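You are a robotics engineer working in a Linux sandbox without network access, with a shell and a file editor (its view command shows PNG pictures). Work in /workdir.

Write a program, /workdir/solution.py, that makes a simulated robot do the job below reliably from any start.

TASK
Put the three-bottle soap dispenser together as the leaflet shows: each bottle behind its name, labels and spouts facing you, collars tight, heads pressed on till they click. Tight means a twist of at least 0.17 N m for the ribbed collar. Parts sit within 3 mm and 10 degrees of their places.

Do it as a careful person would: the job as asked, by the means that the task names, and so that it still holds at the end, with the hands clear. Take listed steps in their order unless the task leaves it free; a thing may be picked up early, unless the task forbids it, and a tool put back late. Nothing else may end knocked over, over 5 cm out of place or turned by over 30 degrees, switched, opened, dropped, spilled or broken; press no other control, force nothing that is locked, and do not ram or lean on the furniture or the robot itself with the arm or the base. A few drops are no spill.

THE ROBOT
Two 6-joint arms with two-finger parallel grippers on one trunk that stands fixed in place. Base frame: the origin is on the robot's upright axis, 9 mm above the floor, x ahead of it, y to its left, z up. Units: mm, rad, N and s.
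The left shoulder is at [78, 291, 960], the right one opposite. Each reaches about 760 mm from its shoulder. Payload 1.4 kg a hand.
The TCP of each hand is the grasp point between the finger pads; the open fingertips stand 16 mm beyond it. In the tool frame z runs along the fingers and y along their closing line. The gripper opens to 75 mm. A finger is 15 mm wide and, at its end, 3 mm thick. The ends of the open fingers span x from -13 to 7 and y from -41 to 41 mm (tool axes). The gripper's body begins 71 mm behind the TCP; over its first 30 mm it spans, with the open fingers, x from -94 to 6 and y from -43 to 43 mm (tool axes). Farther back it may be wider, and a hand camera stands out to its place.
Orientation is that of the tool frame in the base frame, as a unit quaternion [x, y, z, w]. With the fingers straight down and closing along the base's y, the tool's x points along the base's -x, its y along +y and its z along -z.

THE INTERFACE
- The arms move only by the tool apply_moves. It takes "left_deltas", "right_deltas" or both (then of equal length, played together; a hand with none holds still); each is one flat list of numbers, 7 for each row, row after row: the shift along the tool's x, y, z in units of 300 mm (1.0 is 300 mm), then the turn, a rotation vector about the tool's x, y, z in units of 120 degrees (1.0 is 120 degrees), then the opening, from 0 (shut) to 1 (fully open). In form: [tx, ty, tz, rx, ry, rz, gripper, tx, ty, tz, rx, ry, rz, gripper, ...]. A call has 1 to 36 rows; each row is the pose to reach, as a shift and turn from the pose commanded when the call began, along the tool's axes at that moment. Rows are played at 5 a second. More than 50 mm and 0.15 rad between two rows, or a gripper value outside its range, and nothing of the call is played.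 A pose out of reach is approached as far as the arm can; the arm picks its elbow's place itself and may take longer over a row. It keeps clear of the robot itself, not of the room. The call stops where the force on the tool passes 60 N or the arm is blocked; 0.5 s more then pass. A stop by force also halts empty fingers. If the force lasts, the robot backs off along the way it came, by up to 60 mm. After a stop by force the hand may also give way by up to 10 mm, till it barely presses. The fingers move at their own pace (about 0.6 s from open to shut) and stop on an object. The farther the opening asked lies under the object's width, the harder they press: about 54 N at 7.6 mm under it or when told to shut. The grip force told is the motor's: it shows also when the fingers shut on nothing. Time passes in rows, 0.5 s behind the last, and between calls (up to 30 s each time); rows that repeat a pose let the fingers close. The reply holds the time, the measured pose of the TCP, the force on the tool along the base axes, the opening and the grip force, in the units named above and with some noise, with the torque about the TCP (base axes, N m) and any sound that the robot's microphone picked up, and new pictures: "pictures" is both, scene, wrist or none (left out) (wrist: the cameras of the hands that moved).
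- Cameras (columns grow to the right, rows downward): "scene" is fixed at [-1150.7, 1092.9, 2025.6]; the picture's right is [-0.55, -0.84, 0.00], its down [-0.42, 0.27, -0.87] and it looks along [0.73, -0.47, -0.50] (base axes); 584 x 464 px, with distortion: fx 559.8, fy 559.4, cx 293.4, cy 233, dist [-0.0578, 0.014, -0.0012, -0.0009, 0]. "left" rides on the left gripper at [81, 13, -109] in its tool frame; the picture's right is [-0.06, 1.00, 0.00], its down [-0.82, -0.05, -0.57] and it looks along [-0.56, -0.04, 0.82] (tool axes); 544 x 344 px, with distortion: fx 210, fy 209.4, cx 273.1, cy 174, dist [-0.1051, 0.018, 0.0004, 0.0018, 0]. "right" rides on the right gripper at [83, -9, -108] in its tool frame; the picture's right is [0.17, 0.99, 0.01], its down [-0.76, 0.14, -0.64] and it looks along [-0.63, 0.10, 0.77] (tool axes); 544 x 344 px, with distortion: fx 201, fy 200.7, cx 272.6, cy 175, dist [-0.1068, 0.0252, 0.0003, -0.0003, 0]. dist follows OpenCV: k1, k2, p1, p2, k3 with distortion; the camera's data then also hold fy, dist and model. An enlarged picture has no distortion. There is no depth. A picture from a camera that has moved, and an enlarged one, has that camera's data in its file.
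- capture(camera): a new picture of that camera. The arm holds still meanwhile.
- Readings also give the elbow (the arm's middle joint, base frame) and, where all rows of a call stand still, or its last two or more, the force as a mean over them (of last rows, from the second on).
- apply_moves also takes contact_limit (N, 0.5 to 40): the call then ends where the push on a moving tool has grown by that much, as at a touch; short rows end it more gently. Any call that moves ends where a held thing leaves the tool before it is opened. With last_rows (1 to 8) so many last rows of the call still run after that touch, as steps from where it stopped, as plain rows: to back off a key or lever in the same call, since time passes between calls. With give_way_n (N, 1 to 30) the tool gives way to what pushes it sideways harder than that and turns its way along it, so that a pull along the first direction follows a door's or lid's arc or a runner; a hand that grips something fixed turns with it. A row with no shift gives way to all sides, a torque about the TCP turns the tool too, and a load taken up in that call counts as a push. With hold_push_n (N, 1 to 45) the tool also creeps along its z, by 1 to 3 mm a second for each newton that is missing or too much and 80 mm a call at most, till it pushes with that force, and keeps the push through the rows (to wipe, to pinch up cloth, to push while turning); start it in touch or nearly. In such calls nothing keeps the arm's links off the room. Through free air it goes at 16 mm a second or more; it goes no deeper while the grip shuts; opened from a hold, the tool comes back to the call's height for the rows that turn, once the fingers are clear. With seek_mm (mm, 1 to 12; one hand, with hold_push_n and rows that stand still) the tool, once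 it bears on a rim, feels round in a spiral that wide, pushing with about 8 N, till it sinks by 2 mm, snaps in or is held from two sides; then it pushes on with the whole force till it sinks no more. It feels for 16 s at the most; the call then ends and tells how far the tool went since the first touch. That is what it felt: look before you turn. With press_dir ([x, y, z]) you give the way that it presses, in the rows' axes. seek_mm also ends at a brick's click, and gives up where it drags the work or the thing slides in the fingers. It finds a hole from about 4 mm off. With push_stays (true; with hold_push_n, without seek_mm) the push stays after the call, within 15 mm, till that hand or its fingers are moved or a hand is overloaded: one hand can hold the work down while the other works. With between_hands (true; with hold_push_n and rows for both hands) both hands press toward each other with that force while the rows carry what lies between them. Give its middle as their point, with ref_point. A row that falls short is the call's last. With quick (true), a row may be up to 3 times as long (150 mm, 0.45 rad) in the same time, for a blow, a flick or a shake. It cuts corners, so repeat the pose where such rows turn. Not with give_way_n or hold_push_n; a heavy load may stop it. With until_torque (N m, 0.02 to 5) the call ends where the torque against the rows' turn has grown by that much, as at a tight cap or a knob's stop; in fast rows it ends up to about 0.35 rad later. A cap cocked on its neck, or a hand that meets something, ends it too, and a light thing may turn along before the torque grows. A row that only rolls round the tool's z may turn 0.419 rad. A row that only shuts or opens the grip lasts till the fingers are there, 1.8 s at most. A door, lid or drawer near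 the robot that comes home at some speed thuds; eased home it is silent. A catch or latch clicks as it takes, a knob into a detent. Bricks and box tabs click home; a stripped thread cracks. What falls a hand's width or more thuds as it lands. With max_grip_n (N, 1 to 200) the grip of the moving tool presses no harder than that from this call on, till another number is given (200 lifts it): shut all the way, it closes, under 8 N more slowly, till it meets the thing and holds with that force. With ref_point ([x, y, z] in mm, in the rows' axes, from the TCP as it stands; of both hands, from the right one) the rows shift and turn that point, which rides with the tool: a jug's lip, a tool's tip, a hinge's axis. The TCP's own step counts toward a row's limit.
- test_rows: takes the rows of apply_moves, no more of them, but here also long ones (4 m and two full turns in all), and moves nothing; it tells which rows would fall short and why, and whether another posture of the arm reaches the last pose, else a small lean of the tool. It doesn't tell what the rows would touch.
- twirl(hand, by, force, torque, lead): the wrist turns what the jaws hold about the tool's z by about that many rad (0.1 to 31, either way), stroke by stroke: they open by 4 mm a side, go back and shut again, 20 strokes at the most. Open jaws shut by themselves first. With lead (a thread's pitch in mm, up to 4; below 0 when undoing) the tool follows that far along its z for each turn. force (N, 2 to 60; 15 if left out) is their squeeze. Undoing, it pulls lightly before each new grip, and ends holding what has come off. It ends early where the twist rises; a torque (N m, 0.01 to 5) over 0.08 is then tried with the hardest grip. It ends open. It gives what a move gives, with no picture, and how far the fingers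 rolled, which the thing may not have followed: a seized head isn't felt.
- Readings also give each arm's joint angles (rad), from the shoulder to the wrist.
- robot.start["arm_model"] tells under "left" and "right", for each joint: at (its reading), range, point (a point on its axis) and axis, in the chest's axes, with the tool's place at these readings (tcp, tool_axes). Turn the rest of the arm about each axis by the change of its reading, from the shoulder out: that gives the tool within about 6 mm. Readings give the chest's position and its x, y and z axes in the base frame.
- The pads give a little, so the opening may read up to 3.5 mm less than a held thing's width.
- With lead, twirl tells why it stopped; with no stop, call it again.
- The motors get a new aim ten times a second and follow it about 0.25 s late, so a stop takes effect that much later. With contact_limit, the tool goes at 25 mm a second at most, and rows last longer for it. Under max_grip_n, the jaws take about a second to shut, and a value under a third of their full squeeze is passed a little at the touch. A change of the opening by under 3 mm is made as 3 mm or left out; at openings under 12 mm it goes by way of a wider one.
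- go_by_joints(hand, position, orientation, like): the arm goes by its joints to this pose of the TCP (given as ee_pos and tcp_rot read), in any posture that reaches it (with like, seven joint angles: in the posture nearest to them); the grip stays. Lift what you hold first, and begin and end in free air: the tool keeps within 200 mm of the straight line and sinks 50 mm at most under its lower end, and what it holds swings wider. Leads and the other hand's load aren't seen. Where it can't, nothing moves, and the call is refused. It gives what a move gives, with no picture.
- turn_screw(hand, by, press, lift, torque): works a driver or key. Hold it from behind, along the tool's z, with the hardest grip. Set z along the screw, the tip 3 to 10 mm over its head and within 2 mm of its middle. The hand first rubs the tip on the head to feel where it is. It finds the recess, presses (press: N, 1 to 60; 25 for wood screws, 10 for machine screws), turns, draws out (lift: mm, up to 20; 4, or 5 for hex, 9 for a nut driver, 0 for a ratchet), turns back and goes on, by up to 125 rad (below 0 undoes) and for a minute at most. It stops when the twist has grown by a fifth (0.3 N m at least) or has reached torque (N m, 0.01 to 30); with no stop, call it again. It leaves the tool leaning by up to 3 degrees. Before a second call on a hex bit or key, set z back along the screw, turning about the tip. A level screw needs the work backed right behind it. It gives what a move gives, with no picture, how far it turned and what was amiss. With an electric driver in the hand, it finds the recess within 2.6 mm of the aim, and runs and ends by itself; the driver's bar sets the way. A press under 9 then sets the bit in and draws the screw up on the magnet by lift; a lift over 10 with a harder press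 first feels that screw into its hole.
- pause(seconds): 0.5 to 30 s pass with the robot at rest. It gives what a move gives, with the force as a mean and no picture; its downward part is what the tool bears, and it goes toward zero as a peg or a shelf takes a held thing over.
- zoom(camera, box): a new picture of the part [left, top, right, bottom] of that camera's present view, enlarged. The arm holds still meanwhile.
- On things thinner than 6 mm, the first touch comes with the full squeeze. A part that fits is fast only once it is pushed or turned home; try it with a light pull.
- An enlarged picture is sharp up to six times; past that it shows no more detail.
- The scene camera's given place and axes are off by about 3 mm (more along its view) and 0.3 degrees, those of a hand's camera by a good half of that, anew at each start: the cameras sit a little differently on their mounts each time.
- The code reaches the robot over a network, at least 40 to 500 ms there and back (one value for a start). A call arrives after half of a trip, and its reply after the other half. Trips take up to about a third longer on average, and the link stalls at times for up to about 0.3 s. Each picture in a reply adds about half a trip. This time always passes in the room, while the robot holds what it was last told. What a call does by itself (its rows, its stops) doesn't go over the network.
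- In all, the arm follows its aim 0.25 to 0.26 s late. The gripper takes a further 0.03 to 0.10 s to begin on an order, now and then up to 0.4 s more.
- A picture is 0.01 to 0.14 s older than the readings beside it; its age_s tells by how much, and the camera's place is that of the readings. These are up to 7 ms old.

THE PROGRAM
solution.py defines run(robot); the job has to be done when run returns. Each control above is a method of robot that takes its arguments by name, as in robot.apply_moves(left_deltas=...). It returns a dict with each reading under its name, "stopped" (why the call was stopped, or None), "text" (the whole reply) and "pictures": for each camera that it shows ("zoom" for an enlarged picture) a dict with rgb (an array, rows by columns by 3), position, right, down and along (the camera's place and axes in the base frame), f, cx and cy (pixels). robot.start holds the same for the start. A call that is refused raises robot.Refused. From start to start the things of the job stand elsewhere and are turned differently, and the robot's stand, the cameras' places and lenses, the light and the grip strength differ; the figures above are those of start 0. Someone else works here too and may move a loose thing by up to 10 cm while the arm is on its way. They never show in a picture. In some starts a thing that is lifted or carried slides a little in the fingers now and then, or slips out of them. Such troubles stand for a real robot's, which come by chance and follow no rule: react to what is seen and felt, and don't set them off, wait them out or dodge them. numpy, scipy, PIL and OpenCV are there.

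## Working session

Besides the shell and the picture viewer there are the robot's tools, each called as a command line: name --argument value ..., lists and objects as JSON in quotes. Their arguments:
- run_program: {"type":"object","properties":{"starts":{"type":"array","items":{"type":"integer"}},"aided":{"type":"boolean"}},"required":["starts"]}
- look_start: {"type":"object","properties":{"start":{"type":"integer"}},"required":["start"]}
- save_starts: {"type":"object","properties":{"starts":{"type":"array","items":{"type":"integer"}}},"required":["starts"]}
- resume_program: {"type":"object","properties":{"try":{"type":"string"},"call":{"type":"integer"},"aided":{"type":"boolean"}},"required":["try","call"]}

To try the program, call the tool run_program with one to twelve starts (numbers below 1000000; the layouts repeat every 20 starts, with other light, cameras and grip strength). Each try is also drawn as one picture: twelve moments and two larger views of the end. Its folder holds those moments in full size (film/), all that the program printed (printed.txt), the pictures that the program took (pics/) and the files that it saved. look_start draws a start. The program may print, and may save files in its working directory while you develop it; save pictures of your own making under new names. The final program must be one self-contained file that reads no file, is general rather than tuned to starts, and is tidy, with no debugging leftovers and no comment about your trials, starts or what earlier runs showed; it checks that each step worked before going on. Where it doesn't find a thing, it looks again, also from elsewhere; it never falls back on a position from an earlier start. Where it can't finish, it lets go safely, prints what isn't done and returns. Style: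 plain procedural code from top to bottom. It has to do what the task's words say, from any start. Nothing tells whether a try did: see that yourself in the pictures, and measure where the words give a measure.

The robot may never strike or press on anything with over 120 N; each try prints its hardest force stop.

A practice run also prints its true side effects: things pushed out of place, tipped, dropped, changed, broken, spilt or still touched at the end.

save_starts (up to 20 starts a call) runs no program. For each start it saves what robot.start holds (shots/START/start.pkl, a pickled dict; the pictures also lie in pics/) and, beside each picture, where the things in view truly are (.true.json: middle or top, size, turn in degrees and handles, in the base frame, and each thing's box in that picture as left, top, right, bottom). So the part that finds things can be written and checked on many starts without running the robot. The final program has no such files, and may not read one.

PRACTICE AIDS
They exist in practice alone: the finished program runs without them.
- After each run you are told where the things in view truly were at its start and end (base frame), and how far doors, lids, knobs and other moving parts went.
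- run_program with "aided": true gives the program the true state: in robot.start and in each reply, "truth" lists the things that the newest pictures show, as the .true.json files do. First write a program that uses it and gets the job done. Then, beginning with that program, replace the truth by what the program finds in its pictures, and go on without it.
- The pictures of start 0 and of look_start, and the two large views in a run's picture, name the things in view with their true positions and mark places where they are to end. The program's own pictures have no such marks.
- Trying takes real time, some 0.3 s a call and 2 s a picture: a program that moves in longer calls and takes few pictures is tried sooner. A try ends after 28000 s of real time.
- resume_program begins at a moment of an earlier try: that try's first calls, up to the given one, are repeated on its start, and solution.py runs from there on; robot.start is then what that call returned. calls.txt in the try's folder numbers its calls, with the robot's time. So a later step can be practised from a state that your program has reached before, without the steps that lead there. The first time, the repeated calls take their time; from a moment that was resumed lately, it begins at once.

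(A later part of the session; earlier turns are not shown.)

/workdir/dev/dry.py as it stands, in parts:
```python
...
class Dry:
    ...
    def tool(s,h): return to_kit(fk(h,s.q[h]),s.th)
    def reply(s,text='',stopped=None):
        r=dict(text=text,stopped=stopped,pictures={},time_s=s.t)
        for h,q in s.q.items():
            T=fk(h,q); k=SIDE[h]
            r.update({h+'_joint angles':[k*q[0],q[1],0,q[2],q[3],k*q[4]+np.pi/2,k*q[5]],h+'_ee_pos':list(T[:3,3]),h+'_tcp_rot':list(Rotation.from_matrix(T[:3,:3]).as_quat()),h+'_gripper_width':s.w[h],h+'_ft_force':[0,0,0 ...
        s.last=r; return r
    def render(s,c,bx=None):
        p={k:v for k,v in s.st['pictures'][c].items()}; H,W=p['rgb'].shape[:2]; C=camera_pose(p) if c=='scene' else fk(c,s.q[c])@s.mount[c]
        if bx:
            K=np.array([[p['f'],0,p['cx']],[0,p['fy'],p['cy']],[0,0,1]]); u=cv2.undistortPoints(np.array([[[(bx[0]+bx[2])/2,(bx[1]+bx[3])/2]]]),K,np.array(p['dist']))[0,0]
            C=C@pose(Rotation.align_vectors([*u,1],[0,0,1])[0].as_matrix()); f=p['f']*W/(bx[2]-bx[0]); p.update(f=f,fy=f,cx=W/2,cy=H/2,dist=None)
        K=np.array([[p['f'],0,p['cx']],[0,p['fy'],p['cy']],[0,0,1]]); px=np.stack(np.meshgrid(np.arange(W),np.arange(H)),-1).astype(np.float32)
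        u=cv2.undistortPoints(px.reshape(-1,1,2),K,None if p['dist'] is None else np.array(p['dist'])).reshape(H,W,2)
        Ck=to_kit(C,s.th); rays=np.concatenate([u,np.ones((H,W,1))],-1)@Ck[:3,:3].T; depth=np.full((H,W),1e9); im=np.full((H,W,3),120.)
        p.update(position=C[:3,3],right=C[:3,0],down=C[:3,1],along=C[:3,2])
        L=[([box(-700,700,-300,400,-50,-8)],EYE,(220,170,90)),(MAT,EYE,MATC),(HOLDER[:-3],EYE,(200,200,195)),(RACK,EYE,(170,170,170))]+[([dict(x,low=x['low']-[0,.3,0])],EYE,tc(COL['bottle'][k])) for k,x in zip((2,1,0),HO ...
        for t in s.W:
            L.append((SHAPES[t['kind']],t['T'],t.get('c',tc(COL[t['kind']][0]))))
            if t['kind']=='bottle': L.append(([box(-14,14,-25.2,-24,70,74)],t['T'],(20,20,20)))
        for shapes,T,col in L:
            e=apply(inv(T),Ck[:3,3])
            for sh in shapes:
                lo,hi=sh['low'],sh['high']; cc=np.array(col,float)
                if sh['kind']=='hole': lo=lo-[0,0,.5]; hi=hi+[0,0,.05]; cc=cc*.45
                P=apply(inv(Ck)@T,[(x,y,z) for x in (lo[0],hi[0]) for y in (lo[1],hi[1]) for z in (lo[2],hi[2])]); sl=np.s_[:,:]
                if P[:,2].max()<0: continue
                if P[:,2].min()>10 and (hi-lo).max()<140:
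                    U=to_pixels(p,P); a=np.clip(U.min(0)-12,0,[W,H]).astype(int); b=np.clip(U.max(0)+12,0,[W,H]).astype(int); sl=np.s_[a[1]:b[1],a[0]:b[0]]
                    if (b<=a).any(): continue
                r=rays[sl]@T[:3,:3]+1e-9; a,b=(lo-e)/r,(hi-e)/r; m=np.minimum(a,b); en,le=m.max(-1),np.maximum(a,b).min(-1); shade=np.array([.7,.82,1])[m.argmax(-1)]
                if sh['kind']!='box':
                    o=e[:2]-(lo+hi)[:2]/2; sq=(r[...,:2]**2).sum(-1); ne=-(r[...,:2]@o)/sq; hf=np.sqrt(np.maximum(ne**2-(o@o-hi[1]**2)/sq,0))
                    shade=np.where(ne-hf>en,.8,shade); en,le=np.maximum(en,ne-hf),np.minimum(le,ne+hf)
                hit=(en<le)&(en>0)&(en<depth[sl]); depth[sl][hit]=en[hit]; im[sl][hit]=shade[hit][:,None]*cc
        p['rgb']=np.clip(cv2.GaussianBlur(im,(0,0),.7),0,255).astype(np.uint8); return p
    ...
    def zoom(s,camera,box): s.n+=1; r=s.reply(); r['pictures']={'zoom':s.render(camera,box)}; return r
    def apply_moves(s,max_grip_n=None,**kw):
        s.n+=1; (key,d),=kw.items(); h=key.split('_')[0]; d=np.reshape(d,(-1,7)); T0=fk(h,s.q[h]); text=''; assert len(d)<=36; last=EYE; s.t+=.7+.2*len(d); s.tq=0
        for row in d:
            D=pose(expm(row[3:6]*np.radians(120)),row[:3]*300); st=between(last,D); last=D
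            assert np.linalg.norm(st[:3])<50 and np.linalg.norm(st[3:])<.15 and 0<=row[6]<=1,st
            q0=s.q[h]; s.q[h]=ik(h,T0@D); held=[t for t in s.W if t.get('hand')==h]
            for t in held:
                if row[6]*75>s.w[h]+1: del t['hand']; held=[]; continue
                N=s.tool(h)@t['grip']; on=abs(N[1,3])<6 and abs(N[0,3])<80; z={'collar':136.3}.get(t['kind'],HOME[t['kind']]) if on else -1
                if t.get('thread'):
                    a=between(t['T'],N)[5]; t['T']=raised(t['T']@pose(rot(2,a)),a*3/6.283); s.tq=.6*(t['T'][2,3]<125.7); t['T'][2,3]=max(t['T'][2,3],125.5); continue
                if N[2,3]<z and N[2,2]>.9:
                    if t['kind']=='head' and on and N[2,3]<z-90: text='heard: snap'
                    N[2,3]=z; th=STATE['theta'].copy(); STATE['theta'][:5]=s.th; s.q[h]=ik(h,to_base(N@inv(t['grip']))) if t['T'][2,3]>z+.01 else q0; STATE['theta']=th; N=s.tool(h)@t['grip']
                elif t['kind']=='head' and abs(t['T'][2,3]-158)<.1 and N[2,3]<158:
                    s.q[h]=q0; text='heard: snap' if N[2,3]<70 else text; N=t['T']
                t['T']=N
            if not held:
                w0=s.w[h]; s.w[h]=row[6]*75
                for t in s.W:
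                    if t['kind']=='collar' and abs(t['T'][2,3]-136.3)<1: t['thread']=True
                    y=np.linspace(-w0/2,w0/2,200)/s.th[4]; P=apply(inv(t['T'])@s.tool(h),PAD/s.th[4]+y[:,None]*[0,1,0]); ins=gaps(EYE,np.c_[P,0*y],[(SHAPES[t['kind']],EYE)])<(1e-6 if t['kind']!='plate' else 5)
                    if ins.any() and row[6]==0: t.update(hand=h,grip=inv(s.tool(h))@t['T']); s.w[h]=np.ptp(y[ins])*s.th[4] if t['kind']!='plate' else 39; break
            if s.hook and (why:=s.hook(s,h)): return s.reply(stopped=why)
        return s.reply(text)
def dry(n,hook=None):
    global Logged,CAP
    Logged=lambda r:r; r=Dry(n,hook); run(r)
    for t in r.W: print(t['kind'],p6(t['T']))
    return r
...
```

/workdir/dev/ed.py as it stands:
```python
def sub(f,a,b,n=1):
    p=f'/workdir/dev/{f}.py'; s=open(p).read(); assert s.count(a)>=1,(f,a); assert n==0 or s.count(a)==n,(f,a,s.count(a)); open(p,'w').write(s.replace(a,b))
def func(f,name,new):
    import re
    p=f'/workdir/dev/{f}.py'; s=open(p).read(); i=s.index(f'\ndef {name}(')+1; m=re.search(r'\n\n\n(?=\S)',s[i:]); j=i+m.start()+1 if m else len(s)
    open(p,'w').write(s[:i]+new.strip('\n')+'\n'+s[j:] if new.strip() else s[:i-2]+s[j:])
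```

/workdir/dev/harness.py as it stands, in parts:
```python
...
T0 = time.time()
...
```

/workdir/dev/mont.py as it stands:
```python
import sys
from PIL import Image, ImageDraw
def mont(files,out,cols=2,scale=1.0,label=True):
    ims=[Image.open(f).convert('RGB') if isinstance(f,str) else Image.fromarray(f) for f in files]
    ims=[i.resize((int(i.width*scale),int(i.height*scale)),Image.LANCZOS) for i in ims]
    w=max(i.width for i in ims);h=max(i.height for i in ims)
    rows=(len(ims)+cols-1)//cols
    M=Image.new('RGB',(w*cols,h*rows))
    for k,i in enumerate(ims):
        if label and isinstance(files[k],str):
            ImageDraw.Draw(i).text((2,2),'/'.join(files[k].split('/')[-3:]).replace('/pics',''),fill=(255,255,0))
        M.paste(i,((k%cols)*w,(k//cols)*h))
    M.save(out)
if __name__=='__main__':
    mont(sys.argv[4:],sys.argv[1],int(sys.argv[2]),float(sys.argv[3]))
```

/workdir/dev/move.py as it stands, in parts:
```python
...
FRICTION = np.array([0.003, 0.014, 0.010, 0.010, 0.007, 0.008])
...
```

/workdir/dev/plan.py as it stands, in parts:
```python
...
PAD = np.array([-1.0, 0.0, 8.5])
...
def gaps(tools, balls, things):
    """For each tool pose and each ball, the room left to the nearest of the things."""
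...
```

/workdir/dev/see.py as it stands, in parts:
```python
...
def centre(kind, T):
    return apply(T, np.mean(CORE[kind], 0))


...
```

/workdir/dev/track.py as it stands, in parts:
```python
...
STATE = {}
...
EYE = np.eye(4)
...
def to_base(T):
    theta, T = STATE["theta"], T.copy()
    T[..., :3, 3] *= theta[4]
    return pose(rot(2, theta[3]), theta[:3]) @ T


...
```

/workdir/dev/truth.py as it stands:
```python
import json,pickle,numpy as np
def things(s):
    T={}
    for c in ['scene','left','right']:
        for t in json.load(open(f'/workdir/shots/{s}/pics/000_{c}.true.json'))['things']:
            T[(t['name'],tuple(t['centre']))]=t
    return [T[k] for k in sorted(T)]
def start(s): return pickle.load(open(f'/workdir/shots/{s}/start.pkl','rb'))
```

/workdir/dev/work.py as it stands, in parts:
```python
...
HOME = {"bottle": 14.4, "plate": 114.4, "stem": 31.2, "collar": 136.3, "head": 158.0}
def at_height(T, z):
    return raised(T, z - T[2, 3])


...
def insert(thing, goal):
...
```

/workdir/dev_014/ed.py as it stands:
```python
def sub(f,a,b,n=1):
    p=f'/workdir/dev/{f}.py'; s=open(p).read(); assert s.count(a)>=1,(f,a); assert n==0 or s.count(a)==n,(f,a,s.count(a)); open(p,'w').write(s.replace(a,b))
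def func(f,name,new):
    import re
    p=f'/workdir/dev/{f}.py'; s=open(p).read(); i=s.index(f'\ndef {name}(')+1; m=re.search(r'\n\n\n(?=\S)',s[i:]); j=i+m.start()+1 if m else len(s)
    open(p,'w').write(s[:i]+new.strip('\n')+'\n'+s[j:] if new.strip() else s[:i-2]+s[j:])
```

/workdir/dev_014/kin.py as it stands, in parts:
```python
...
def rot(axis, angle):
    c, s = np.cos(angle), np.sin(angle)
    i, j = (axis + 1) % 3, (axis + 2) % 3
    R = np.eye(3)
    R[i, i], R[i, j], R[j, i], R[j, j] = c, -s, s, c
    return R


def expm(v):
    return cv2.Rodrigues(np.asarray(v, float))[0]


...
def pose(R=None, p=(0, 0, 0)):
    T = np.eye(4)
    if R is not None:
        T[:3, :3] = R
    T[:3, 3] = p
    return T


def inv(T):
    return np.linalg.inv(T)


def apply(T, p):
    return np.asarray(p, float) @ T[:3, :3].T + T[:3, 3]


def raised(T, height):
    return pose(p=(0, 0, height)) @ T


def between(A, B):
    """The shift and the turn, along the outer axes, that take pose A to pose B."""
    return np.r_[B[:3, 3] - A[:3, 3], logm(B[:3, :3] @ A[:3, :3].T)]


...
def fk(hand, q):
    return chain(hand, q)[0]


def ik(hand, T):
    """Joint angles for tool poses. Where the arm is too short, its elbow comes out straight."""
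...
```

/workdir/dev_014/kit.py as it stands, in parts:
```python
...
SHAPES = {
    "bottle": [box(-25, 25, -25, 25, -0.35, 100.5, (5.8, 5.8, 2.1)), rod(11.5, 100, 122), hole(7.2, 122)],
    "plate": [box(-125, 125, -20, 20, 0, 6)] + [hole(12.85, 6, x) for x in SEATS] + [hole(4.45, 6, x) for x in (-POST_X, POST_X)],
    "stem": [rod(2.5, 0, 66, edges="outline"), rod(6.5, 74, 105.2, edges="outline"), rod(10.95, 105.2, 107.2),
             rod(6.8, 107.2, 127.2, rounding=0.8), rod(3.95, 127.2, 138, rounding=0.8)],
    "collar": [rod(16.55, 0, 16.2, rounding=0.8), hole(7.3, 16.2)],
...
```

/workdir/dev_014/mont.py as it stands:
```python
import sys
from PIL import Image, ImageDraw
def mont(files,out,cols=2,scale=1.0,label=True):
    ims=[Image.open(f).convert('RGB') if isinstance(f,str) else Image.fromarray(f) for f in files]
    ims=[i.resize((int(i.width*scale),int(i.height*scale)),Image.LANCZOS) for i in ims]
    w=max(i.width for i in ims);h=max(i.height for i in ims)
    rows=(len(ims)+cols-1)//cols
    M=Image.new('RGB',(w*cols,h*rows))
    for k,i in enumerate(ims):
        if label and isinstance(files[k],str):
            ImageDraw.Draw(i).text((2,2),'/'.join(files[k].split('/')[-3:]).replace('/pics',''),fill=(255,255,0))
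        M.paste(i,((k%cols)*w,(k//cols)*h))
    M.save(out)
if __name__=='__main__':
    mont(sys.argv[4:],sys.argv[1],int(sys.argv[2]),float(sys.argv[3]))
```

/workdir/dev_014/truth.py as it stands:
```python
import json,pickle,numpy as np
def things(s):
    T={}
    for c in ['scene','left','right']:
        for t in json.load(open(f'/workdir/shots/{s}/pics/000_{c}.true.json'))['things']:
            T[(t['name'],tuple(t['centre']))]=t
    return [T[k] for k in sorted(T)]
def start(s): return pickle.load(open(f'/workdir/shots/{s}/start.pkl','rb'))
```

```bash
cd /workdir && time timeout 570 python3 -u dev/dry.py 0 > tmp/dry1.txt 2>&1; tail -30 tmp/dry1.txt | cut -c1-200; grep -E "inspect|TROUBLE|CHECKP" tmp/dry1.txt | cut -c1-120
```

```text
[104 176s 88c 1.4m] inspect right [ 80. -30.  30.] [ 187.46 -216.28  239.04] True
Trouble with the right bottle: the name tags can't be told apart
[105 176s 88c 1.4m] TROUBLE the name tags can't be told apart
[105 176s 88c 1.4m] CHECKPOINT STEP right bottle
[108 188s 89c 1.5m] inspect left [  0. -30.  30.] [ -50.01 -216.64  259.42] True
[111 191s 90c 1.5m] inspect left [-80. -30.  30.] [ -80.01 -223.23  259.31] True
[115 202s 90c 1.5m] inspect right [ 80. -30.  30.] [ 187.47 -216.3   239.04] True
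Trouble with the right bottle: the name tags can't be told apart
[116 202s 90c 1.5m] TROUBLE the name tags can't be told apart
[116 202s 90c 1.5m] CHECKPOINT STEP right bottle
[119 214s 91c 1.5m] inspect left [  0. -30.  30.] [ -50.   -216.64  259.43] True
[122 217s 92c 1.5m] inspect left [-80. -30.  30.] [ -80.01 -223.24  259.33] True
[126 228s 92c 1.5m] inspect right [ 80. -30.  30.] [ 187.5  -216.3   239.05] True
Trouble with the right bottle: the name tags can't be told apart
[127 228s 93c 1.5m] TROUBLE the name tags can't be told apart
Not done: right bottle, middle bottle, left bottle, middle plate, right stem, middle stem, left stem, right collar, middle collar, left collar, right head, middle head, left head
[128 235s 93c 1.5m] END [('bottle', 68.0), ('bottle', 0.0), ('bottle', -68.0), ('plate', 0.0), ('stem', 68.0), ('stem', 0.0), ('stem', -68.0), ('collar', 68.0), ('collar', 0.0), ('collar', -68.0), ('h
bottle [-200.    -70.      0.     -0.     -0.   -130.08]
bottle [-290.    -70.      0.      0.      0.     97.38]
bottle [-390.    -70.      0.      0.      0.     14.79]
plate [-288.    113.     12.      0.      0.    -16.62]
stem [349. 111.   5.   0.   0.   0.]
stem [301. 111.   5.   0.   0.   0.]
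stem [252. 111.   5.   0.   0.   0.]
collar [385.     4.73   0.     0.     0.     0.  ]
collar [300.   10.2   0.    0.    0.    0. ]
collar [215.    -6.64   0.     0.     0.     0.  ]
head [ 395.   -108.26    0.     -0.     -0.    -96.68]
head [290.   -97.37   0.     0.     0.   -22.47]
head [225.   -95.7    0.     0.     0.     0.99]
[4 0s 3c 0.0m] CHECKPOINT STEP right bottle
[6 5s 4c 0.1m] inspect right [270.   0.  40.] [ 348.6  -150.78  298.28] True
[15 9s 13c 0.2m] inspect left [-270.    0.   40.] [-247.88 -167.32  291.17] True
[22 13s 21c 0.3m] inspect right [ 360. -120.   40.] [ 404.31 -197.06  326.65] True
[26 17s 28c 0.4m] inspect left [-270. -120.   40.] [-300.22 -233.24  316.12] True
[29 22s 32c 0.5m] inspect left [-360.   90.   40.] [-247.68 -105.09  308.46] True
[34 25s 40c 0.6m] inspect right [270. 120.  40.] [382.32 -74.58 308.61] True
[38 30s 48c 0.8m] inspect left [-150.   60.   40.] [-31.93 -93.48 269.49] True
[47 42s 53c 0.9m] inspect left [  60. -120.   40.] [  60.52 -119.92  339.37] True
[50 56s 57c 0.9m] inspect right [390. -60.  40.] [ 482.64 -131.53  316.28] True
[52 60s 61c 1.0m] inspect left [-420. -150.   40.] [-419.99 -293.85  302.91] True
[54 65s 65c 1.1m] inspect right [60. 90. 40.] [ 179.4  -198.61  288.75] True
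[56 69s 69c 1.1m] inspect left [-210.  -90.   40.] [-138.79 -182.7   316.39] True
[60 74s 73c 1.2m] inspect right [450. 120.  40.] [319.07 -51.03 249.4 ] True
[62 80s 77c 1.2m] inspect right [ 480. -210.   40.] [ 503.85 -228.79  338.52] True
[64 84s 80c 1.3m] inspect left [  0. -30.  30.] [ -49.98 -216.2   259.25] True
[67 88s 81c 1.3m] inspect left [-80. -30.  30.] [ -79.99 -223.18  259.25] True
[71 98s 82c 1.3m] inspect right [ 80. -30.  30.] [ 186.72 -215.66  239.2 ] True
[72 98s 82c 1.3m] TROUBLE the name tags can't be told apart
[72 98s 82c 1.3m] CHECKPOINT STEP right bottle
[75 109s 82c 1.3m] inspect left [  0. -30.  30.] [ -49.98 -216.55  259.31] True
[78 113s 83c 1.4m] inspect left [-80. -30.  30.] [ -80.01 -223.22  259.29] True
[82 124s 84c 1.4m] inspect right [ 80. -30.  30.] [ 187.42 -216.13  239.01] True
[83 124s 84c 1.4m] TROUBLE the name tags can't be told apart
[83 124s 84c 1.4m] CHECKPOINT STEP right bottle
[86 135s 84c 1.4m] inspect left [  0. -30.  30.] [ -49.98 -216.6   259.38] True
[89 139s 85c 1.4m] inspect left [-80. -30.  30.] [ -80.01 -223.23  259.3 ] True
[93 150s 86c 1.4m] inspect right [ 80. -30.  30.] [ 187.45 -216.23  239.03] True
[94 150s 86c 1.4m] TROUBLE the name tags can't be told apart
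[94 150s 86c 1.4m] CHECKPOINT STEP right bottle
[97 161s 87c 1.4m] inspect left [  0. -30.  30.] [ -49.99 -216.63  259.4 ] True
[100 165s 87c 1.4m] inspect left [-80. -30.  30.] [ -80.02 -223.23  259.3 ] True
[104 176s 88c 1.4m] inspect right [ 80. -30.  30.] [ 187.46 -216.28  239.04] True
[105 176s 88c 1.4m] TROUBLE the name tags can't be told apart
[105 176s 88c 1.4m] CHECKPOINT STEP right bottle
[108 188s 89c 1.5m] inspect left [  0. -30.  30.] [ -50.01 -216.64  259.42] True
[111 191s 90c 1.5m] inspect left [-80. -30.  30.] [ -80.01 -223.23  259.31] True
[115 202s 90c 1.5m] inspect right [ 80. -30.  30.] [ 187.47 -216.3   239.04] True
[116 202s 90c 1.5m] TROUBLE the name tags can't be told apart
[116 202s 90c 1.5m] CHECKPOINT STEP right bottle
[119 214s 91c 1.5m] inspect left [  0. -30.  30.] [ -50.   -216.64  259.43] True
[122 217s 92c 1.5m] inspect left [-80. -30.  30.] [ -80.01 -223.24  259.33] True
[126 228s 92c 1.5m] inspect right [ 80. -30.  30.] [ 187.5  -216.3   239.05] True
[127 228s 93c 1.5m] TROUBLE the name tags can't be told apart
real	1m31.286s
user	1m31.881s
sys	0m0.861s
```

```bash
cd /workdir && grep -E "tags|candidate" tmp/dry1.txt | cut -c1-160 | head -50; rm -f tmp/a.png; python3 - <<'E'
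import sys; sys.path.insert(0,'dev')
import dry
from mont import mont
r=dry.Dry(0); mont([p['rgb'] for p in r.start['pictures'].values()]+[r.render('left',[200,100,350,200])['rgb']],'tmp/a.png',2,1.0)
E
```

```text
[7 5s 8c 0.1m]   candidate stem [348.95 112.07   5.11   0.5    0.01  -0.  ] quality 0.70 0.69 [ 0.26  0.14 -0.05]
[8 5s 8c 0.1m]   candidate stem [251.79 111.74   5.11   0.68   0.32   0.  ] quality 0.64 0.27 [ 0.26  0.13 -0.05]
[9 5s 8c 0.1m]   candidate stem [251.57 112.45   4.63   0.18  -0.03  -0.  ] quality 0.58 0.26 [ 0.26  0.14 -0.05]
[10 5s 9c 0.1m]   candidate collar [385.12   4.84  -0.02  -0.    -0.     0.  ] quality 0.84 0.84 [0.53 0.07 0.05]
[11 5s 9c 0.1m]   candidate collar [300.09  10.25  -0.02  -0.    -0.     0.  ] quality 0.84 0.84 [0.53 0.07 0.05]
[12 5s 9c 0.1m]   candidate collar [215.1   -6.68   0.01  -0.    -0.     0.  ] quality 0.84 0.84 [0.53 0.07 0.05]
[13 5s 11c 0.2m]   candidate head [224.92 -95.65   0.03   0.    -0.    -4.73] quality 0.59 0.59 [-0.58  0.12  0.  ]
[16 9s 13c 0.2m]   candidate bottle [-200.14  -69.98    0.18    0.      0.02   49.19] quality 0.67 0.68 [-0.05 -0.15 -0.24]
[17 9s 14c 0.2m]   candidate bottle [-290.03  -70.08    0.24   -0.02   -0.      7.75] quality 0.65 0.65 [ 0.36  0.12 -0.05]
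[18 9s 14c 0.2m]   candidate bottle [-389.79  -69.78    0.2     0.01   -0.02    9.76] quality 0.52 0.55 [-0.48  0.42 -0.46]
[19 9s 17c 0.3m]   candidate plate [-288.    113.55   12.12    0.01    0.01  163.27] quality 0.76 0.22 [ 0.42 -0.12  0.2 ]
[20 9s 17c 0.3m]   candidate plate [-223.01   94.     12.01   -0.      0.    163.12] quality 0.43 0.15 [ 0.42 -0.12  0.19]
[23 13s 27c 0.4m]   candidate head [ 394.9  -108.35   -0.      0.      0.    -95.41] quality 0.68 0.71 [-0.58  0.12  0.  ]
[24 13s 27c 0.4m]   candidate head [290.11 -97.18   0.03   0.     0.   -21.69] quality 0.68 0.68 [-0.58  0.12  0.  ]
[27 17s 29c 0.5m]   candidate bottle [-390.73  -70.57    0.17   -0.02    0.02   10.73] quality 0.78 0.80 [-0.48  0.42 -0.46]
[30 22s 35c 0.6m]   candidate plate [-288.25  113.24   11.86    0.      0.01  163.36] quality 0.78 0.52 [ 0.43 -0.12  0.2 ]
[31 22s 36c 0.6m]   candidate plate [-222.72   93.6    11.97   -0.01    0.01  163.29] quality 0.43 0.36 [ 0.43 -0.12  0.2 ]
[32 22s 36c 0.6m]   candidate plate [-353.89  132.79   11.88    0.      0.01  163.42] quality 0.41 0.22 [ 0.43 -0.12  0.2 ]
[35 25s 47c 0.8m]   candidate stem [300.47 111.99   5.05   0.47   0.28   0.  ] quality 0.77 0.74 [ 0.26  0.14 -0.05]
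[36 25s 47c 0.8m]   candidate stem [251.71 111.77   5.07   0.51   0.24   0.  ] quality 0.70 0.50 [ 0.27  0.13 -0.05]
[39 30s 51c 0.8m]   candidate plate [-287.99  112.99   12.1     0.     -0.    163.39] quality 0.83 0.32 [ 0.43 -0.12  0.2 ]
[40 30s 51c 0.8m]   candidate plate [-222.58   93.57   12.05    0.     -0.    163.39] quality 0.57 0.23 [ 0.43 -0.12  0.2 ]
[41 30s 52c 0.8m]   candidate plate [-259.52  104.45   12.04   -0.     -0.    163.57] quality 0.46 0.18 [ 0.43 -0.12  0.2 ]
[42 30s 52c 0.8m]   candidate plate [-242.01   99.13   12.04    0.     -0.    163.94] quality 0.44 0.17 [ 0.43 -0.12  0.2 ]
[43 30s 52c 0.9m]   candidate plate [-158.6    74.58   11.73   -0.01    0.    163.3 ] quality 0.38 0.19 [ 0.43 -0.12  0.18]
[44 30s 53c 0.9m]   candidate plate [-187.17   83.08   11.92   -0.     -0.    163.31] quality 0.37 0.16 [ 0.42 -0.11  0.2 ]
[57 69s 72c 1.2m]   candidate plate [-288.23  113.73   11.94    0.      0.01  163.28] quality 0.74 0.25 [ 0.42 -0.12  0.19]
[58 69s 72c 1.2m]   candidate plate [-223.49   93.83   11.84   -0.01    0.    162.84] quality 0.46 0.15 [ 0.42 -0.13  0.19]
Trouble with the right bottle: the name tags can't be told apart
[72 98s 82c 1.3m] TROUBLE the name tags can't be told apart
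Trouble with the right bottle: the name tags can't be told apart
[83 124s 84c 1.4m] TROUBLE the name tags can't be told apart
Trouble with the right bottle: the name tags can't be told apart
[94 150s 86c 1.4m] TROUBLE the name tags can't be told apart
Trouble with the right bottle: the name tags can't be told apart
[105 176s 88c 1.4m] TROUBLE the name tags can't be told apart
Trouble with the right bottle: the name tags can't be told apart
[116 202s 90c 1.5m] TROUBLE the name tags can't be told apart
Trouble with the right bottle: the name tags can't be told apart
[127 228s 93c 1.5m] TROUBLE the name tags can't be told apart
```

View /workdir/tmp/a.png

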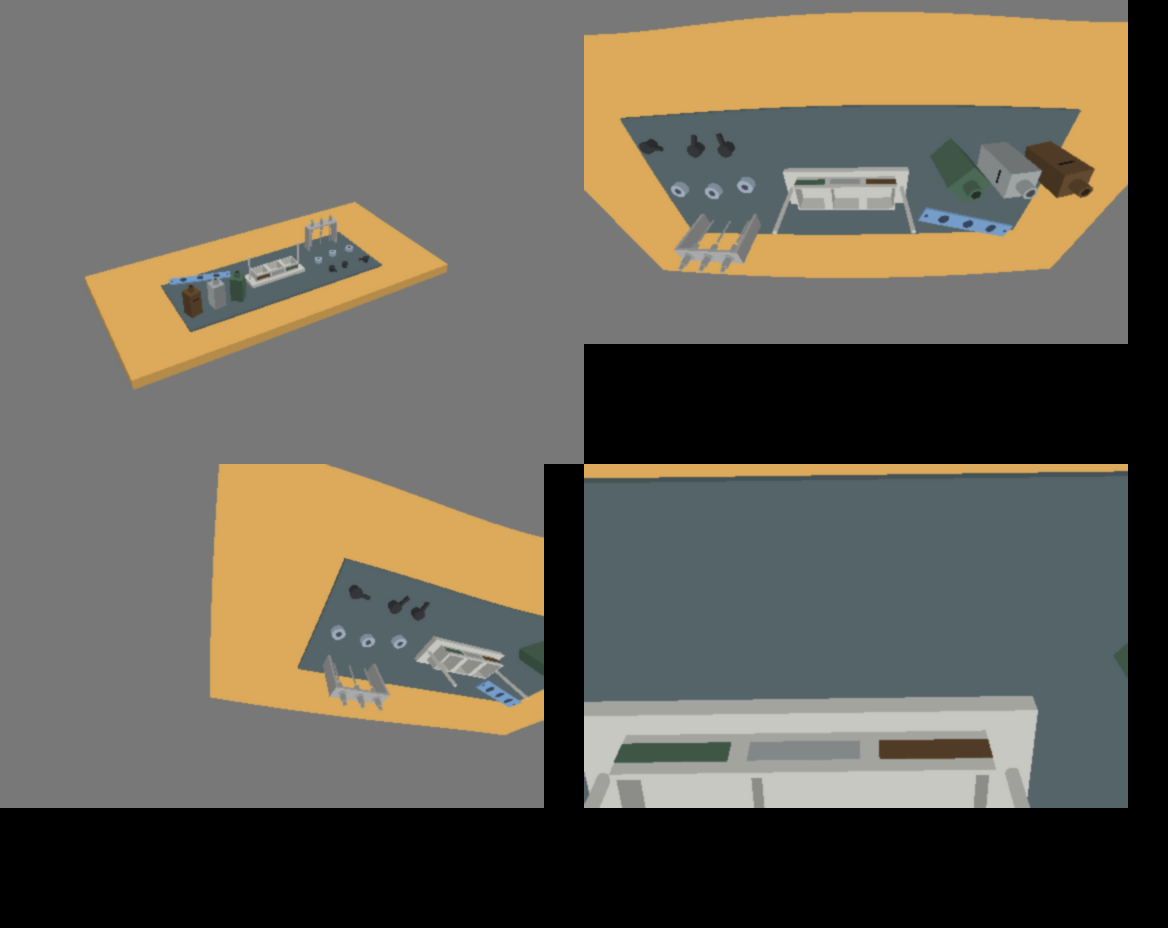

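```bash
cd /workdir && python3 - <<'E'
import sys; sys.path.insert(0,'dev')
from ed import *
sub('dry',"C=C@pose(Rotation.align_vectors([*u,1],[0,0,1])[0].as_matrix()); f=p['f']*W/(bx[2]-bx[0]); p.update(f=f,fy=f,cx=W/2,cy=H/2,dist=None)","f=p['f']*W/(bx[2]-bx[0])/(1+.15*u@u); p.update(f=f,fy=f,cx=W/2-f*u[0],cy=H/2-f*u[1],dist=None)")
E
time timeout 570 python3 -u dev/dry.py 0 > tmp/dry1.txt 2>&1; tail -30 tmp/dry1.txt | cut -c1-200; grep -E "inspect|TROUBLE|CHECKP|SURP|UNPL" tmp/dry1.txt | cut -c1-120
```

```text
[221 403s 134c 2.1m] inspect left [-360.   90.   40.] [-285.77 -187.02  318.51] True
[222 403s 135c 2.1m]   candidate bottle [-176.35  -34.95    0.15    0.02    0.     66.71] quality 0.55 0.33 [-0.14 -0.14 -0.24]
[224 408s 136c 2.1m] inspect left [-240. -120.   40.] [-284.77 -228.11  316.39] True
[225 408s 137c 2.2m]   candidate bottle [-176.56  -32.8     0.32    0.03    0.02   46.04] quality 0.59 0.47 [-0.14 -0.14 -0.24]
[227 412s 137c 2.2m] inspect right [270. 120.  40.] [422.86 -78.9  284.07] True
[229 416s 139c 2.2m] inspect left [-180.  120.   40.] [-209.4  -103.33  307.96] True
[231 420s 140c 2.2m] inspect left [-390.  -90.   40.] [-371.33 -232.75  303.18] True
[234 431s 141c 2.2m] inspect left [ 60. -90.  40.] [ -64.41 -161.99  303.24] True
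[236 437s 142c 2.2m] inspect left [-330.  120.   40.] [-112.43  -46.76  257.89] True
[238 442s 144c 2.3m] inspect right [420.   0.  40.] [ 504.75 -146.8   287.55] True
[241 451s 145c 2.3m] inspect right [60. 90. 40.] [ 281.27 -131.4   288.68] True
[243 456s 147c 2.3m] inspect left [-300.  120.   40.] [-147.12  -79.12  284.06] True
[245 462s 148c 2.3m] inspect left [-360.  -90.   40.] [-312.76  -53.85  333.96] True
Trouble with the right bottle: a bottle isn't found
[245 462s 149c 2.3m] TROUBLE a bottle isn't found
Not done: right bottle, middle bottle, left bottle, middle plate, right stem, middle stem, left stem, right collar, middle collar, left collar, right head, middle head, left head
[247 473s 149c 2.3m] END [('bottle', 68.0), ('bottle', 0.0), ('bottle', -68.0), ('plate', 0.0), ('stem', 68.0), ('stem', 0.0), ('stem', -68.0), ('collar', 68.0), ('collar', 0.0), ('collar', -68.0), ('
bottle [-184.98  -40.05    8.86    0.12    2.02  -31.2 ]
bottle [-290.    -70.      0.      0.      0.     97.38]
bottle [-390.    -70.      0.      0.      0.     14.79]
plate [-288.    113.     12.      0.      0.    -16.62]
stem [349. 111.   5.   0.   0.   0.]
stem [301. 111.   5.   0.   0.   0.]
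stem [252. 111.   5.   0.   0.   0.]
collar [385.     4.73   0.     0.     0.     0.  ]
collar [300.   10.2   0.    0.    0.    0. ]
collar [215.    -6.64   0.     0.     0.     0.  ]
head [ 395.   -108.26    0.     -0.     -0.    -96.68]
head [290.   -97.37   0.     0.     0.   -22.47]
head [225.   -95.7    0.     0.     0.     0.99]
[4 0s 3c 0.0m] CHECKPOINT STEP right bottle
[6 5s 5c 0.1m] inspect right [270.   0.  40.] [ 348.6  -150.78  298.28] True
[14 9s 14c 0.2m] inspect left [-270.    0.   40.] [-247.88 -167.32  291.17] True
[20 13s 21c 0.3m] inspect right [ 360. -120.   40.] [ 404.33 -197.06  326.66] True
[25 17s 25c 0.4m] inspect left [-270. -120.   40.] [-300.12 -233.2   316.29] True
[28 22s 28c 0.5m] inspect left [-330.  120.   40.] [-186.72 -128.09  318.89] True
[30 25s 35c 0.6m] inspect right [270. 120.  40.] [382.24 -74.69 308.67] True
[33 29s 41c 0.7m] inspect left [-150.   60.   40.] [-32.45 -93.42 269.92] True
[36 42s 44c 0.7m] inspect left [  30. -120.   40.] [  30.43 -119.79  339.35] True
[39 48s 47c 0.8m] inspect left [  0. -30.  30.] [ -49.74 -216.1   259.24] True
[42 54s 47c 0.8m] inspect left [-200.17  -70.2    70.36] [ -8.67 -95.79 299.96] True
[66 100s 55c 0.9m] TROUBLE the bottle isn't where it was
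[66 100s 55c 0.9m] CHECKPOINT STEP right bottle
[68 105s 55c 0.9m] inspect left [-180.  -30.   40.] [-180.   -173.88  303.34] True
[72 114s 57c 0.9m] inspect left [-90.   0.  40.] [-133.84 -163.51  287.57] True
[75 118s 59c 0.9m] inspect left [-210. -180.   40.] [-198.35 -268.14  326.51] True
[78 122s 60c 1.0m] inspect left [-330.    0.   40.] [-265.37 -156.08  287.89] True
[81 127s 61c 1.0m] inspect left [-60.   0.  40.] [-163.12 -134.48  287.58] True
[84 131s 63c 1.0m] inspect left [-240.  120.   40.] [-181.55  -97.74  308.05] True
[86 136s 64c 1.0m] inspect right [300. -30.  40.] [ 387.5  -144.39  303.27] True
[88 140s 65c 1.0m] inspect left [-60.   0.  40.] [   4.84 -156.63  287.41] True
[92 150s 67c 1.1m] inspect left [  30. -180.   40.] [  -0.41 -292.92  316.18] True
[94 154s 68c 1.1m] inspect right [ 420. -150.   40.] [ 408.25 -238.32  326.5 ] True
[96 159s 69c 1.1m] inspect left [-360.  -90.   40.] [-235.57 -161.79  303.35] True
[98 163s 70c 1.1m] inspect right [270. 150.  40.] [ 233.98 -121.11  258.17] True
[101 174s 72c 1.1m] inspect left [-60.   0.  40.] [  47.7  -186.3   248.88] True
[107 179s 75c 1.2m] inspect left [-270.   90.   40.] [-377.6   -96.32  249.57] True
[108 179s 76c 1.2m] TROUBLE a bottle isn't found
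[108 179s 76c 1.2m] CHECKPOINT STEP right bottle
[110 184s 77c 1.2m] inspect right [270.   0.  40.] [ 354.71 -146.73  287.58] True
[112 188s 78c 1.2m] inspect left [-270.    0.   40.] [-270.09 -169.4   287.28] True
[115 193s 79c 1.3m] inspect right [ 360. -120.   40.] [ 337.06 -205.86  326.63] True
[117 198s 81c 1.3m] inspect left [-330. -120.   40.] [-329.94 -120.23  340.06] True
[121 204s 82c 1.3m] inspect left [-330.  120.   40.] [-255.78 -156.69  318.69] True
[123 208s 83c 1.3m] inspect right [270. 120.  40.] [422.84 -78.67 284.11] True
[125 212s 85c 1.3m] inspect left [-150.   90.   40.] [-179.44 -133.53  307.74] True
[128 217s 86c 1.4m] inspect left [ -90. -150.   40.] [ -38.24 -180.01  333.89] True
[131 222s 87c 1.4m] inspect left [-390.  -60.   40.] [-226.7  -103.77  287.83] True
[133 228s 88c 1.4m] inspect right [ 150. -120.   40.] [ 150.32 -120.    340.14] True
[135 233s 89c 1.4m] inspect left [-330.  120.   40.] [-292.49 -164.39  318.62] True
[139 242s 91c 1.4m] inspect right [420.   0.  40.] [ 302.3  -153.28  269.09] True
[141 248s 92c 1.5m] inspect right [90. 90. 40.] [354.76  19.48 258.39] True
[143 252s 93c 1.5m] inspect left [-360.  -60.   40.] [-337.83 -228.01  287.53] True
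[145 252s 94c 1.5m] TROUBLE a bottle isn't found
[145 252s 94c 1.5m] CHECKPOINT STEP right bottle
[147 257s 95c 1.5m] inspect right [270.   0.  40.] [ 354.65 -146.95  287.29] True
[150 260s 96c 1.5m] inspect left [-270.    0.   40.] [-270.07 -143.83  303.43] True
[153 264s 97c 1.5m] inspect right [ 360. -120.   40.] [ 394.   -202.08  326.6 ] True
[155 268s 99c 1.6m] inspect left [-330. -120.   40.] [-314.68 -235.87  316.2 ] True
[159 272s 100c 1.6m] inspect left [-330.  120.   40.] [-255.79 -157.01  318.78] True
[161 276s 101c 1.6m] inspect right [270. 120.  40.] [382.65 -74.87 308.07] True
[163 280s 102c 1.6m] inspect left [-150.   90.   40.] [-75.92 -88.66 269.77] True
[166 284s 104c 1.6m] inspect left [ -60. -150.   40.] [-104.91 -258.03  316.08] True
[169 289s 105c 1.7m] inspect left [-390.  -60.   40.] [-325.14 -216.19  287.69] True
[171 293s 106c 1.7m] inspect right [180. -90.  40.] [ 223.91 -253.76  287.33] True
[173 297s 108c 1.7m] inspect left [-330.  120.   40.] [-177.31  -79.14  284.11] True
[175 302s 109c 1.7m] inspect right [420.  60.  40.] [ 394.79 -131.62  269.58] True
[178 311s 110c 1.7m] inspect right [60. 90. 40.] [ 262.77 -112.73  318.9 ] True
[180 316s 111c 1.8m] inspect right [ 420. -150.   40.] [ 535.94 -135.25  315.62] True
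[180 316s 112c 1.8m] TROUBLE a bottle isn't found
[180 316s 112c 1.8m] CHECKPOINT STEP right bottle
[182 321s 112c 1.8m] inspect right [270.   0.  40.] [ 354.51 -146.39  287.71] True
[184 325s 114c 1.8m] inspect left [-270.    0.   40.] [-226.17 -163.56  287.56] True
[187 329s 115c 1.8m] inspect right [ 360. -120.   40.] [ 360.06 -208.8   326.64] True
[189 333s 116c 1.8m] inspect left [-360.   90.   40.] [-250.19 -174.99  318.58] True
[191 337s 118c 1.9m] inspect left [-240. -120.   40.] [-147.24 -191.34  316.41] True
[194 341s 119c 1.9m] inspect right [270. 120.  40.] [382.68 -74.9  307.97] True
[196 346s 120c 1.9m] inspect left [-180.  120.   40.] [-180.04 -105.19  307.89] True
[198 351s 121c 1.9m] inspect left [-390.  -90.   40.] [-390.07  -90.12  339.84] True
[201 361s 123c 1.9m] inspect left [  60. -120.   40.] [ -54.   -207.51  303.12] True
[203 367s 124c 2.0m] inspect left [-330.  120.   40.] [-362.82 -128.83  284.17] True
[206 371s 125c 2.0m] inspect right [420.   0.  40.] [ 335.27 -146.76  287.52] True
[208 377s 126c 2.0m] inspect right [60. 90. 40.] [349.55 -29.58 288.97] True
[210 383s 128c 2.0m] inspect left [-120. -180.   40.] [-119.79 -180.13  339.96] True
[212 387s 129c 2.0m] inspect left [-270.   90.   40.] [-83.67 -52.75 226.86] True
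[212 387s 130c 2.0m] TROUBLE a bottle isn't found
[212 387s 130c 2.0m] CHECKPOINT STEP right bottle
[214 392s 130c 2.1m] inspect right [270.   0.  40.] [ 354.62 -146.88  287.44] True
[216 396s 132c 2.1m] inspect left [-270.    0.   40.] [-226.19 -163.61  287.42] True
[219 400s 133c 2.1m] inspect right [ 360. -120.   40.] [ 371.58 -208.01  326.57] True
[221 403s 134c 2.1m] inspect left [-360.   90.   40.] [-285.77 -187.02  318.51] True
[224 408s 136c 2.1m] inspect left [-240. -120.   40.] [-284.77 -228.11  316.39] True
[227 412s 137c 2.2m] inspect right [270. 120.  40.] [422.86 -78.9  284.07] True
[229 416s 139c 2.2m] inspect left [-180.  120.   40.] [-209.4  -103.33  307.96] True
[231 420s 140c 2.2m] inspect left [-390.  -90.   40.] [-371.33 -232.75  303.18] True
[234 431s 141c 2.2m] inspect left [ 60. -90.  40.] [ -64.41 -161.99  303.24] True
[236 437s 142c 2.2m] inspect left [-330.  120.   40.] [-112.43  -46.76  257.89] True
[238 442s 144c 2.3m] inspect right [420.   0.  40.] [ 504.75 -146.8   287.55] True
[241 451s 145c 2.3m] inspect right [60. 90. 40.] [ 281.27 -131.4   288.68] True
[243 456s 147c 2.3m] inspect left [-300.  120.   40.] [-147.12  -79.12  284.06] True
[245 462s 148c 2.3m] inspect left [-360.  -90.   40.] [-312.76  -53.85  333.96] True
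[245 462s 149c 2.3m] TROUBLE a bottle isn't found
real	2m20.824s
user	2m27.169s
sys	0m1.939s
```

```bash
cd /workdir && python3 - <<'E'
import sys; sys.path.insert(0,'dev')
from ed import *
s=open('dev/dry.py').read(); i=s.index('    def apply_moves'); j=s.index('def dry(')
s=s[:i]+'''    def floor(s,t,N):
        on=abs(N[1,3])<8 and abs(N[0,3])<80
        if t['kind']=='stem' and N[0,3]>230 and abs(N[1,3]-111)<8: return 5
        if t['kind']=='plate' and on and abs(N[0,3])>20: return 136.2
        if t['kind']=='head' and on and not t.get('on'): return 163.5
        return HOME[t['kind']] if on else 0
    def apply_moves(s,max_grip_n=None,**kw):
        s.n+=1; (key,d),=kw.items(); h=key.split('_')[0]; d=np.reshape(d,(-1,7)); s.__dict__.setdefault('cmd',dict(s.q)); T0=fk(h,s.cmd[h]); text=''; assert len(d)<=36; last=EYE; s.t+=.7+.2*len(d); s.tq=0
        for row in d:
            D=pose(expm(row[3:6]*np.radians(120)),row[:3]*300); st=between(last,D); last=D
            assert np.linalg.norm(st[:3])<50 and np.linalg.norm(st[3:])<.15 and 0<=row[6]<=1,st
            q0=s.q[h]; c=s.cmd[h]=ik(h,T0@D); s.q[h]=np.clip(q0,c-FRICTION,c+FRICTION)*.7+.3*c; held=[t for t in s.W if t.get('hand')==h]
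            for t in held:
                if row[6]*75>s.w[h]+1:
                    del t['hand']; held=[]
                    if not t.get('thread'): t['T']=pose(rot(2,np.arctan2(t['T'][1,0],t['T'][0,0])),(*centre(t['kind'],t['T'])[:2],s.floor(t,t['T'])))
                    continue
                N=s.tool(h)@t['grip']; z=s.floor(t,N if t['T'][2,3]>s.floor(t,t['T'])+.01 else t['T'])
                if t.get('thread'):
                    a=between(t['T'],N)[5]; t['T']=raised(t['T']@pose(rot(2,a)),a*3/6.283); s.tq=.6*(t['T'][2,3]<125.7); t['T'][2,3]=max(t['T'][2,3],125.5); continue
                if N[2,3]<z and t['T'][2,2]>.9:
                    if t['kind']=='head' and z>160 and N[2,3]<z-90: text='heard: snap'; t['on']=True; z=158
                    N=at_height(N if N[2,3]>z-5 else t['T'],z); th=STATE['theta'].copy(); STATE['theta'][:5]=s.th; s.q[h]=ik(h,to_base(N@inv(t['grip']))); STATE['theta']=th
                t['T']=N
            if not held:
                w0=s.w[h]; s.w[h]=row[6]*75
                for t in s.W if row[6]==0 else ():
                    if t['kind']=='collar' and abs(t['T'][2,3]-136.3)<1: t['thread']=True
                    y=np.linspace(-w0/2,w0/2,200)/s.th[4]; P=apply(inv(t['T'])@s.tool(h),PAD/s.th[4]+y[:,None]*[0,1,0]); ins=gaps(EYE,np.c_[P,0*y],[(SHAPES[t['kind']],EYE)])<4
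                    if ins.any(): t.update(hand=h,grip=inv(s.tool(h))@t['T']); s.w[h]=(np.ptp(y[ins])-8)*s.th[4] if t['kind']!='plate' else 39; break
            if s.hook and (why:=s.hook(s,h)): s.cmd[h]=s.q[h]; return s.reply(stopped=why)
        return s.reply(text)
'''+s[j:]
open('dev/dry.py','w').write(s)
E
time timeout 570 python3 -u dev/dry.py 0 > tmp/dry1.txt 2>&1; tail -18 tmp/dry1.txt | cut -c1-160; grep -E "TROUBLE|SURP|UNPL" tmp/dry1.txt | cut -c1-120 | head
```

```text
[383 610s 112c 1.9m] CHECKPOINT STEP right collar
[383 610s 112c 1.9m] TWIST PLAN 5.401198939159775 left lean 0.5000000000000001 140.0
[387 619s 113c 1.9m]   collar [ 70.29  -3.6  136.37] expected [ 69.99  -1.99 136.29] quality 0.77
Trouble with the right collar: the collar isn't gripped
[389 624s 114c 1.9m] TROUBLE the collar isn't gripped
bottle [66.62  0.19 14.4   0.    0.   -4.93]
bottle [-0.33 -0.79 14.4   0.    0.   -4.69]
bottle [-68.97   1.09  14.4    0.     0.     1.25]
plate [  -0.84   -2.92  114.4    -0.     -0.   -179.94]
stem [68.15 -3.18 31.2  -0.07  0.04 29.73]
stem [-0.71 -1.31 31.2   0.    0.    9.46]
stem [-67.76  -1.09  31.2    0.     0.     9.84]
collar [ 70.39  -4.07 136.3    0.     0.    -9.88]
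collar [300.   10.2   0.    0.    0.    0. ]
collar [215.    -6.64   0.     0.     0.     0.  ]
head [ 395.   -108.26    0.     -0.     -0.    -96.68]
head [290.   -97.37   0.     0.     0.   -22.47]
head [225.   -95.7    0.     0.     0.     0.99]
[161 239s 64c 1.0m] TROUBLE the plate isn't seen in its place
[273 421s 89c 1.5m] TROUBLE the stem isn't seen in its place
[353 552s 109c 1.8m] TROUBLE the collar isn't gripped
[362 570s 110c 1.8m] TROUBLE the collar isn't gripped
[371 588s 111c 1.8m] TROUBLE the collar isn't gripped
[380 606s 112c 1.9m] TROUBLE the collar isn't gripped
[389 624s 114c 1.9m] TROUBLE the collar isn't gripped
real	1m53.063s
user	1m51.653s
sys	0m1.933s
```

```bash
cd /workdir && python3 - <<'E'
import sys; sys.path.insert(0,'dev')
from ed import *
sub('dry',"(np.ptp(y[ins])-8)*s.th[4] if t['kind']!='plate' else 39","dict(plate=39,bottle=21,stem=12,collar=32,head=24)[t['kind']]")
sub('dry',"                    continue\n                N=","                    if 13<t['T'][2,3]!=136.2: t['T'][:2,3]=round(t['T'][0,3]/68)*68,0\n                    continue\n                N=")
E
time timeout 570 python3 -u dev/dry.py 0 > tmp/dry1.txt 2>&1; tail -45 tmp/dry1.txt | cut -c1-160; grep -E "TROUBLE|SURP|UNPL" tmp/dry1.txt | cut -c1-120 | head
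```

```text
[287 434s 106c 1.8m] CONFIRM collar [-0.04  0.17  0.09  0.97  0.49  0.  ] quality 0.82
[287 434s 106c 1.8m] TWIST PLAN 5.398630119358339 left lean 0.5000000000000001 140.0
[291 445s 107c 1.8m]   collar [ 68.23  -0.23 136.85] expected [ 68.01   0.07 136.3 ] quality 0.88
Trouble with the right collar: the collar isn't gripped
[293 450s 107c 1.8m] TROUBLE the collar isn't gripped
[296 454s 107c 1.8m] CHECKPOINT STEP right collar
[296 454s 108c 1.8m] TWIST PLAN 5.397368280779226 left lean 0.5000000000000001 140.0
[300 463s 109c 1.8m]   collar [ 68.31  -0.32 136.9 ] expected [ 68.15  -0.13 136.3 ] quality 0.92
Trouble with the right collar: the collar isn't gripped
[302 468s 109c 1.8m] TROUBLE the collar isn't gripped
[305 472s 109c 1.8m] CHECKPOINT STEP right collar
[305 472s 109c 1.8m] TWIST PLAN 5.397113992012634 left lean 0.5000000000000001 140.0
[309 481s 110c 1.8m]   collar [ 68.35  -0.39 136.96] expected [ 68.26  -0.25 136.3 ] quality 0.92
Trouble with the right collar: the collar isn't gripped
[311 486s 110c 1.8m] TROUBLE the collar isn't gripped
[314 490s 110c 1.8m] CHECKPOINT STEP right collar
[314 490s 110c 1.8m] TWIST PLAN 5.396815047045728 left lean 0.5000000000000001 140.0
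[318 500s 111c 1.9m]   collar [ 68.41  -0.47 137.02] expected [ 68.32  -0.35 136.3 ] quality 0.93
Trouble with the right collar: the collar isn't gripped
[320 504s 111c 1.9m] TROUBLE the collar isn't gripped
[323 508s 111c 1.9m] CHECKPOINT STEP right collar
[323 508s 111c 1.9m] TWIST PLAN 5.396611160120189 left lean 0.5000000000000001 140.0
[327 518s 112c 1.9m]   collar [ 68.42  -0.49 137.03] expected [ 68.38  -0.43 136.3 ] quality 0.92
Trouble with the right collar: the collar isn't gripped
[329 523s 112c 1.9m] TROUBLE the collar isn't gripped
[332 526s 112c 1.9m] CHECKPOINT STEP right collar
[332 526s 112c 1.9m] TWIST PLAN 5.396520155577597 left lean 0.5000000000000001 140.0
[336 536s 113c 1.9m]   collar [ 68.47  -0.54 137.07] expected [ 68.41  -0.47 136.3 ] quality 0.92
Trouble with the right collar: the collar isn't gripped
[338 541s 113c 1.9m] TROUBLE the collar isn't gripped
Not done: right collar, middle collar, left collar, right head, middle head, left head
[343 558s 113c 1.9m] END [('collar', 68.0), ('collar', 0.0), ('collar', -68.0), ('head', 68.0), ('head', 0.0), ('head', -68.0)]
bottle [68.    0.   14.4   0.    0.   -5.04]
bottle [ 0.    0.   14.4   0.    0.   -4.51]
bottle [-68.     0.    14.4    0.     0.     1.19]
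plate [  0.     0.   114.4    0.     0.   179.99]
stem [68.    0.   31.2   0.    0.   29.63]
stem [ 0.    0.   31.2   0.    0.    9.79]
stem [-68.     0.    31.2    0.     0.     9.88]
collar [ 68.     0.   136.3    0.     0.    70.18]
collar [300.   10.2   0.    0.    0.    0. ]
collar [215.    -6.64   0.     0.     0.     0.  ]
head [ 395.   -108.26    0.     -0.     -0.    -96.68]
head [290.   -97.37   0.     0.     0.   -22.47]
head [225.   -95.7    0.     0.     0.     0.99]
[293 450s 107c 1.8m] TROUBLE the collar isn't gripped
[302 468s 109c 1.8m] TROUBLE the collar isn't gripped
[311 486s 110c 1.8m] TROUBLE the collar isn't gripped
[320 504s 111c 1.9m] TROUBLE the collar isn't gripped
[329 523s 112c 1.9m] TROUBLE the collar isn't gripped
[338 541s 113c 1.9m] TROUBLE the collar isn't gripped
real	1m54.074s
user	1m51.215s
sys	0m2.259s
```

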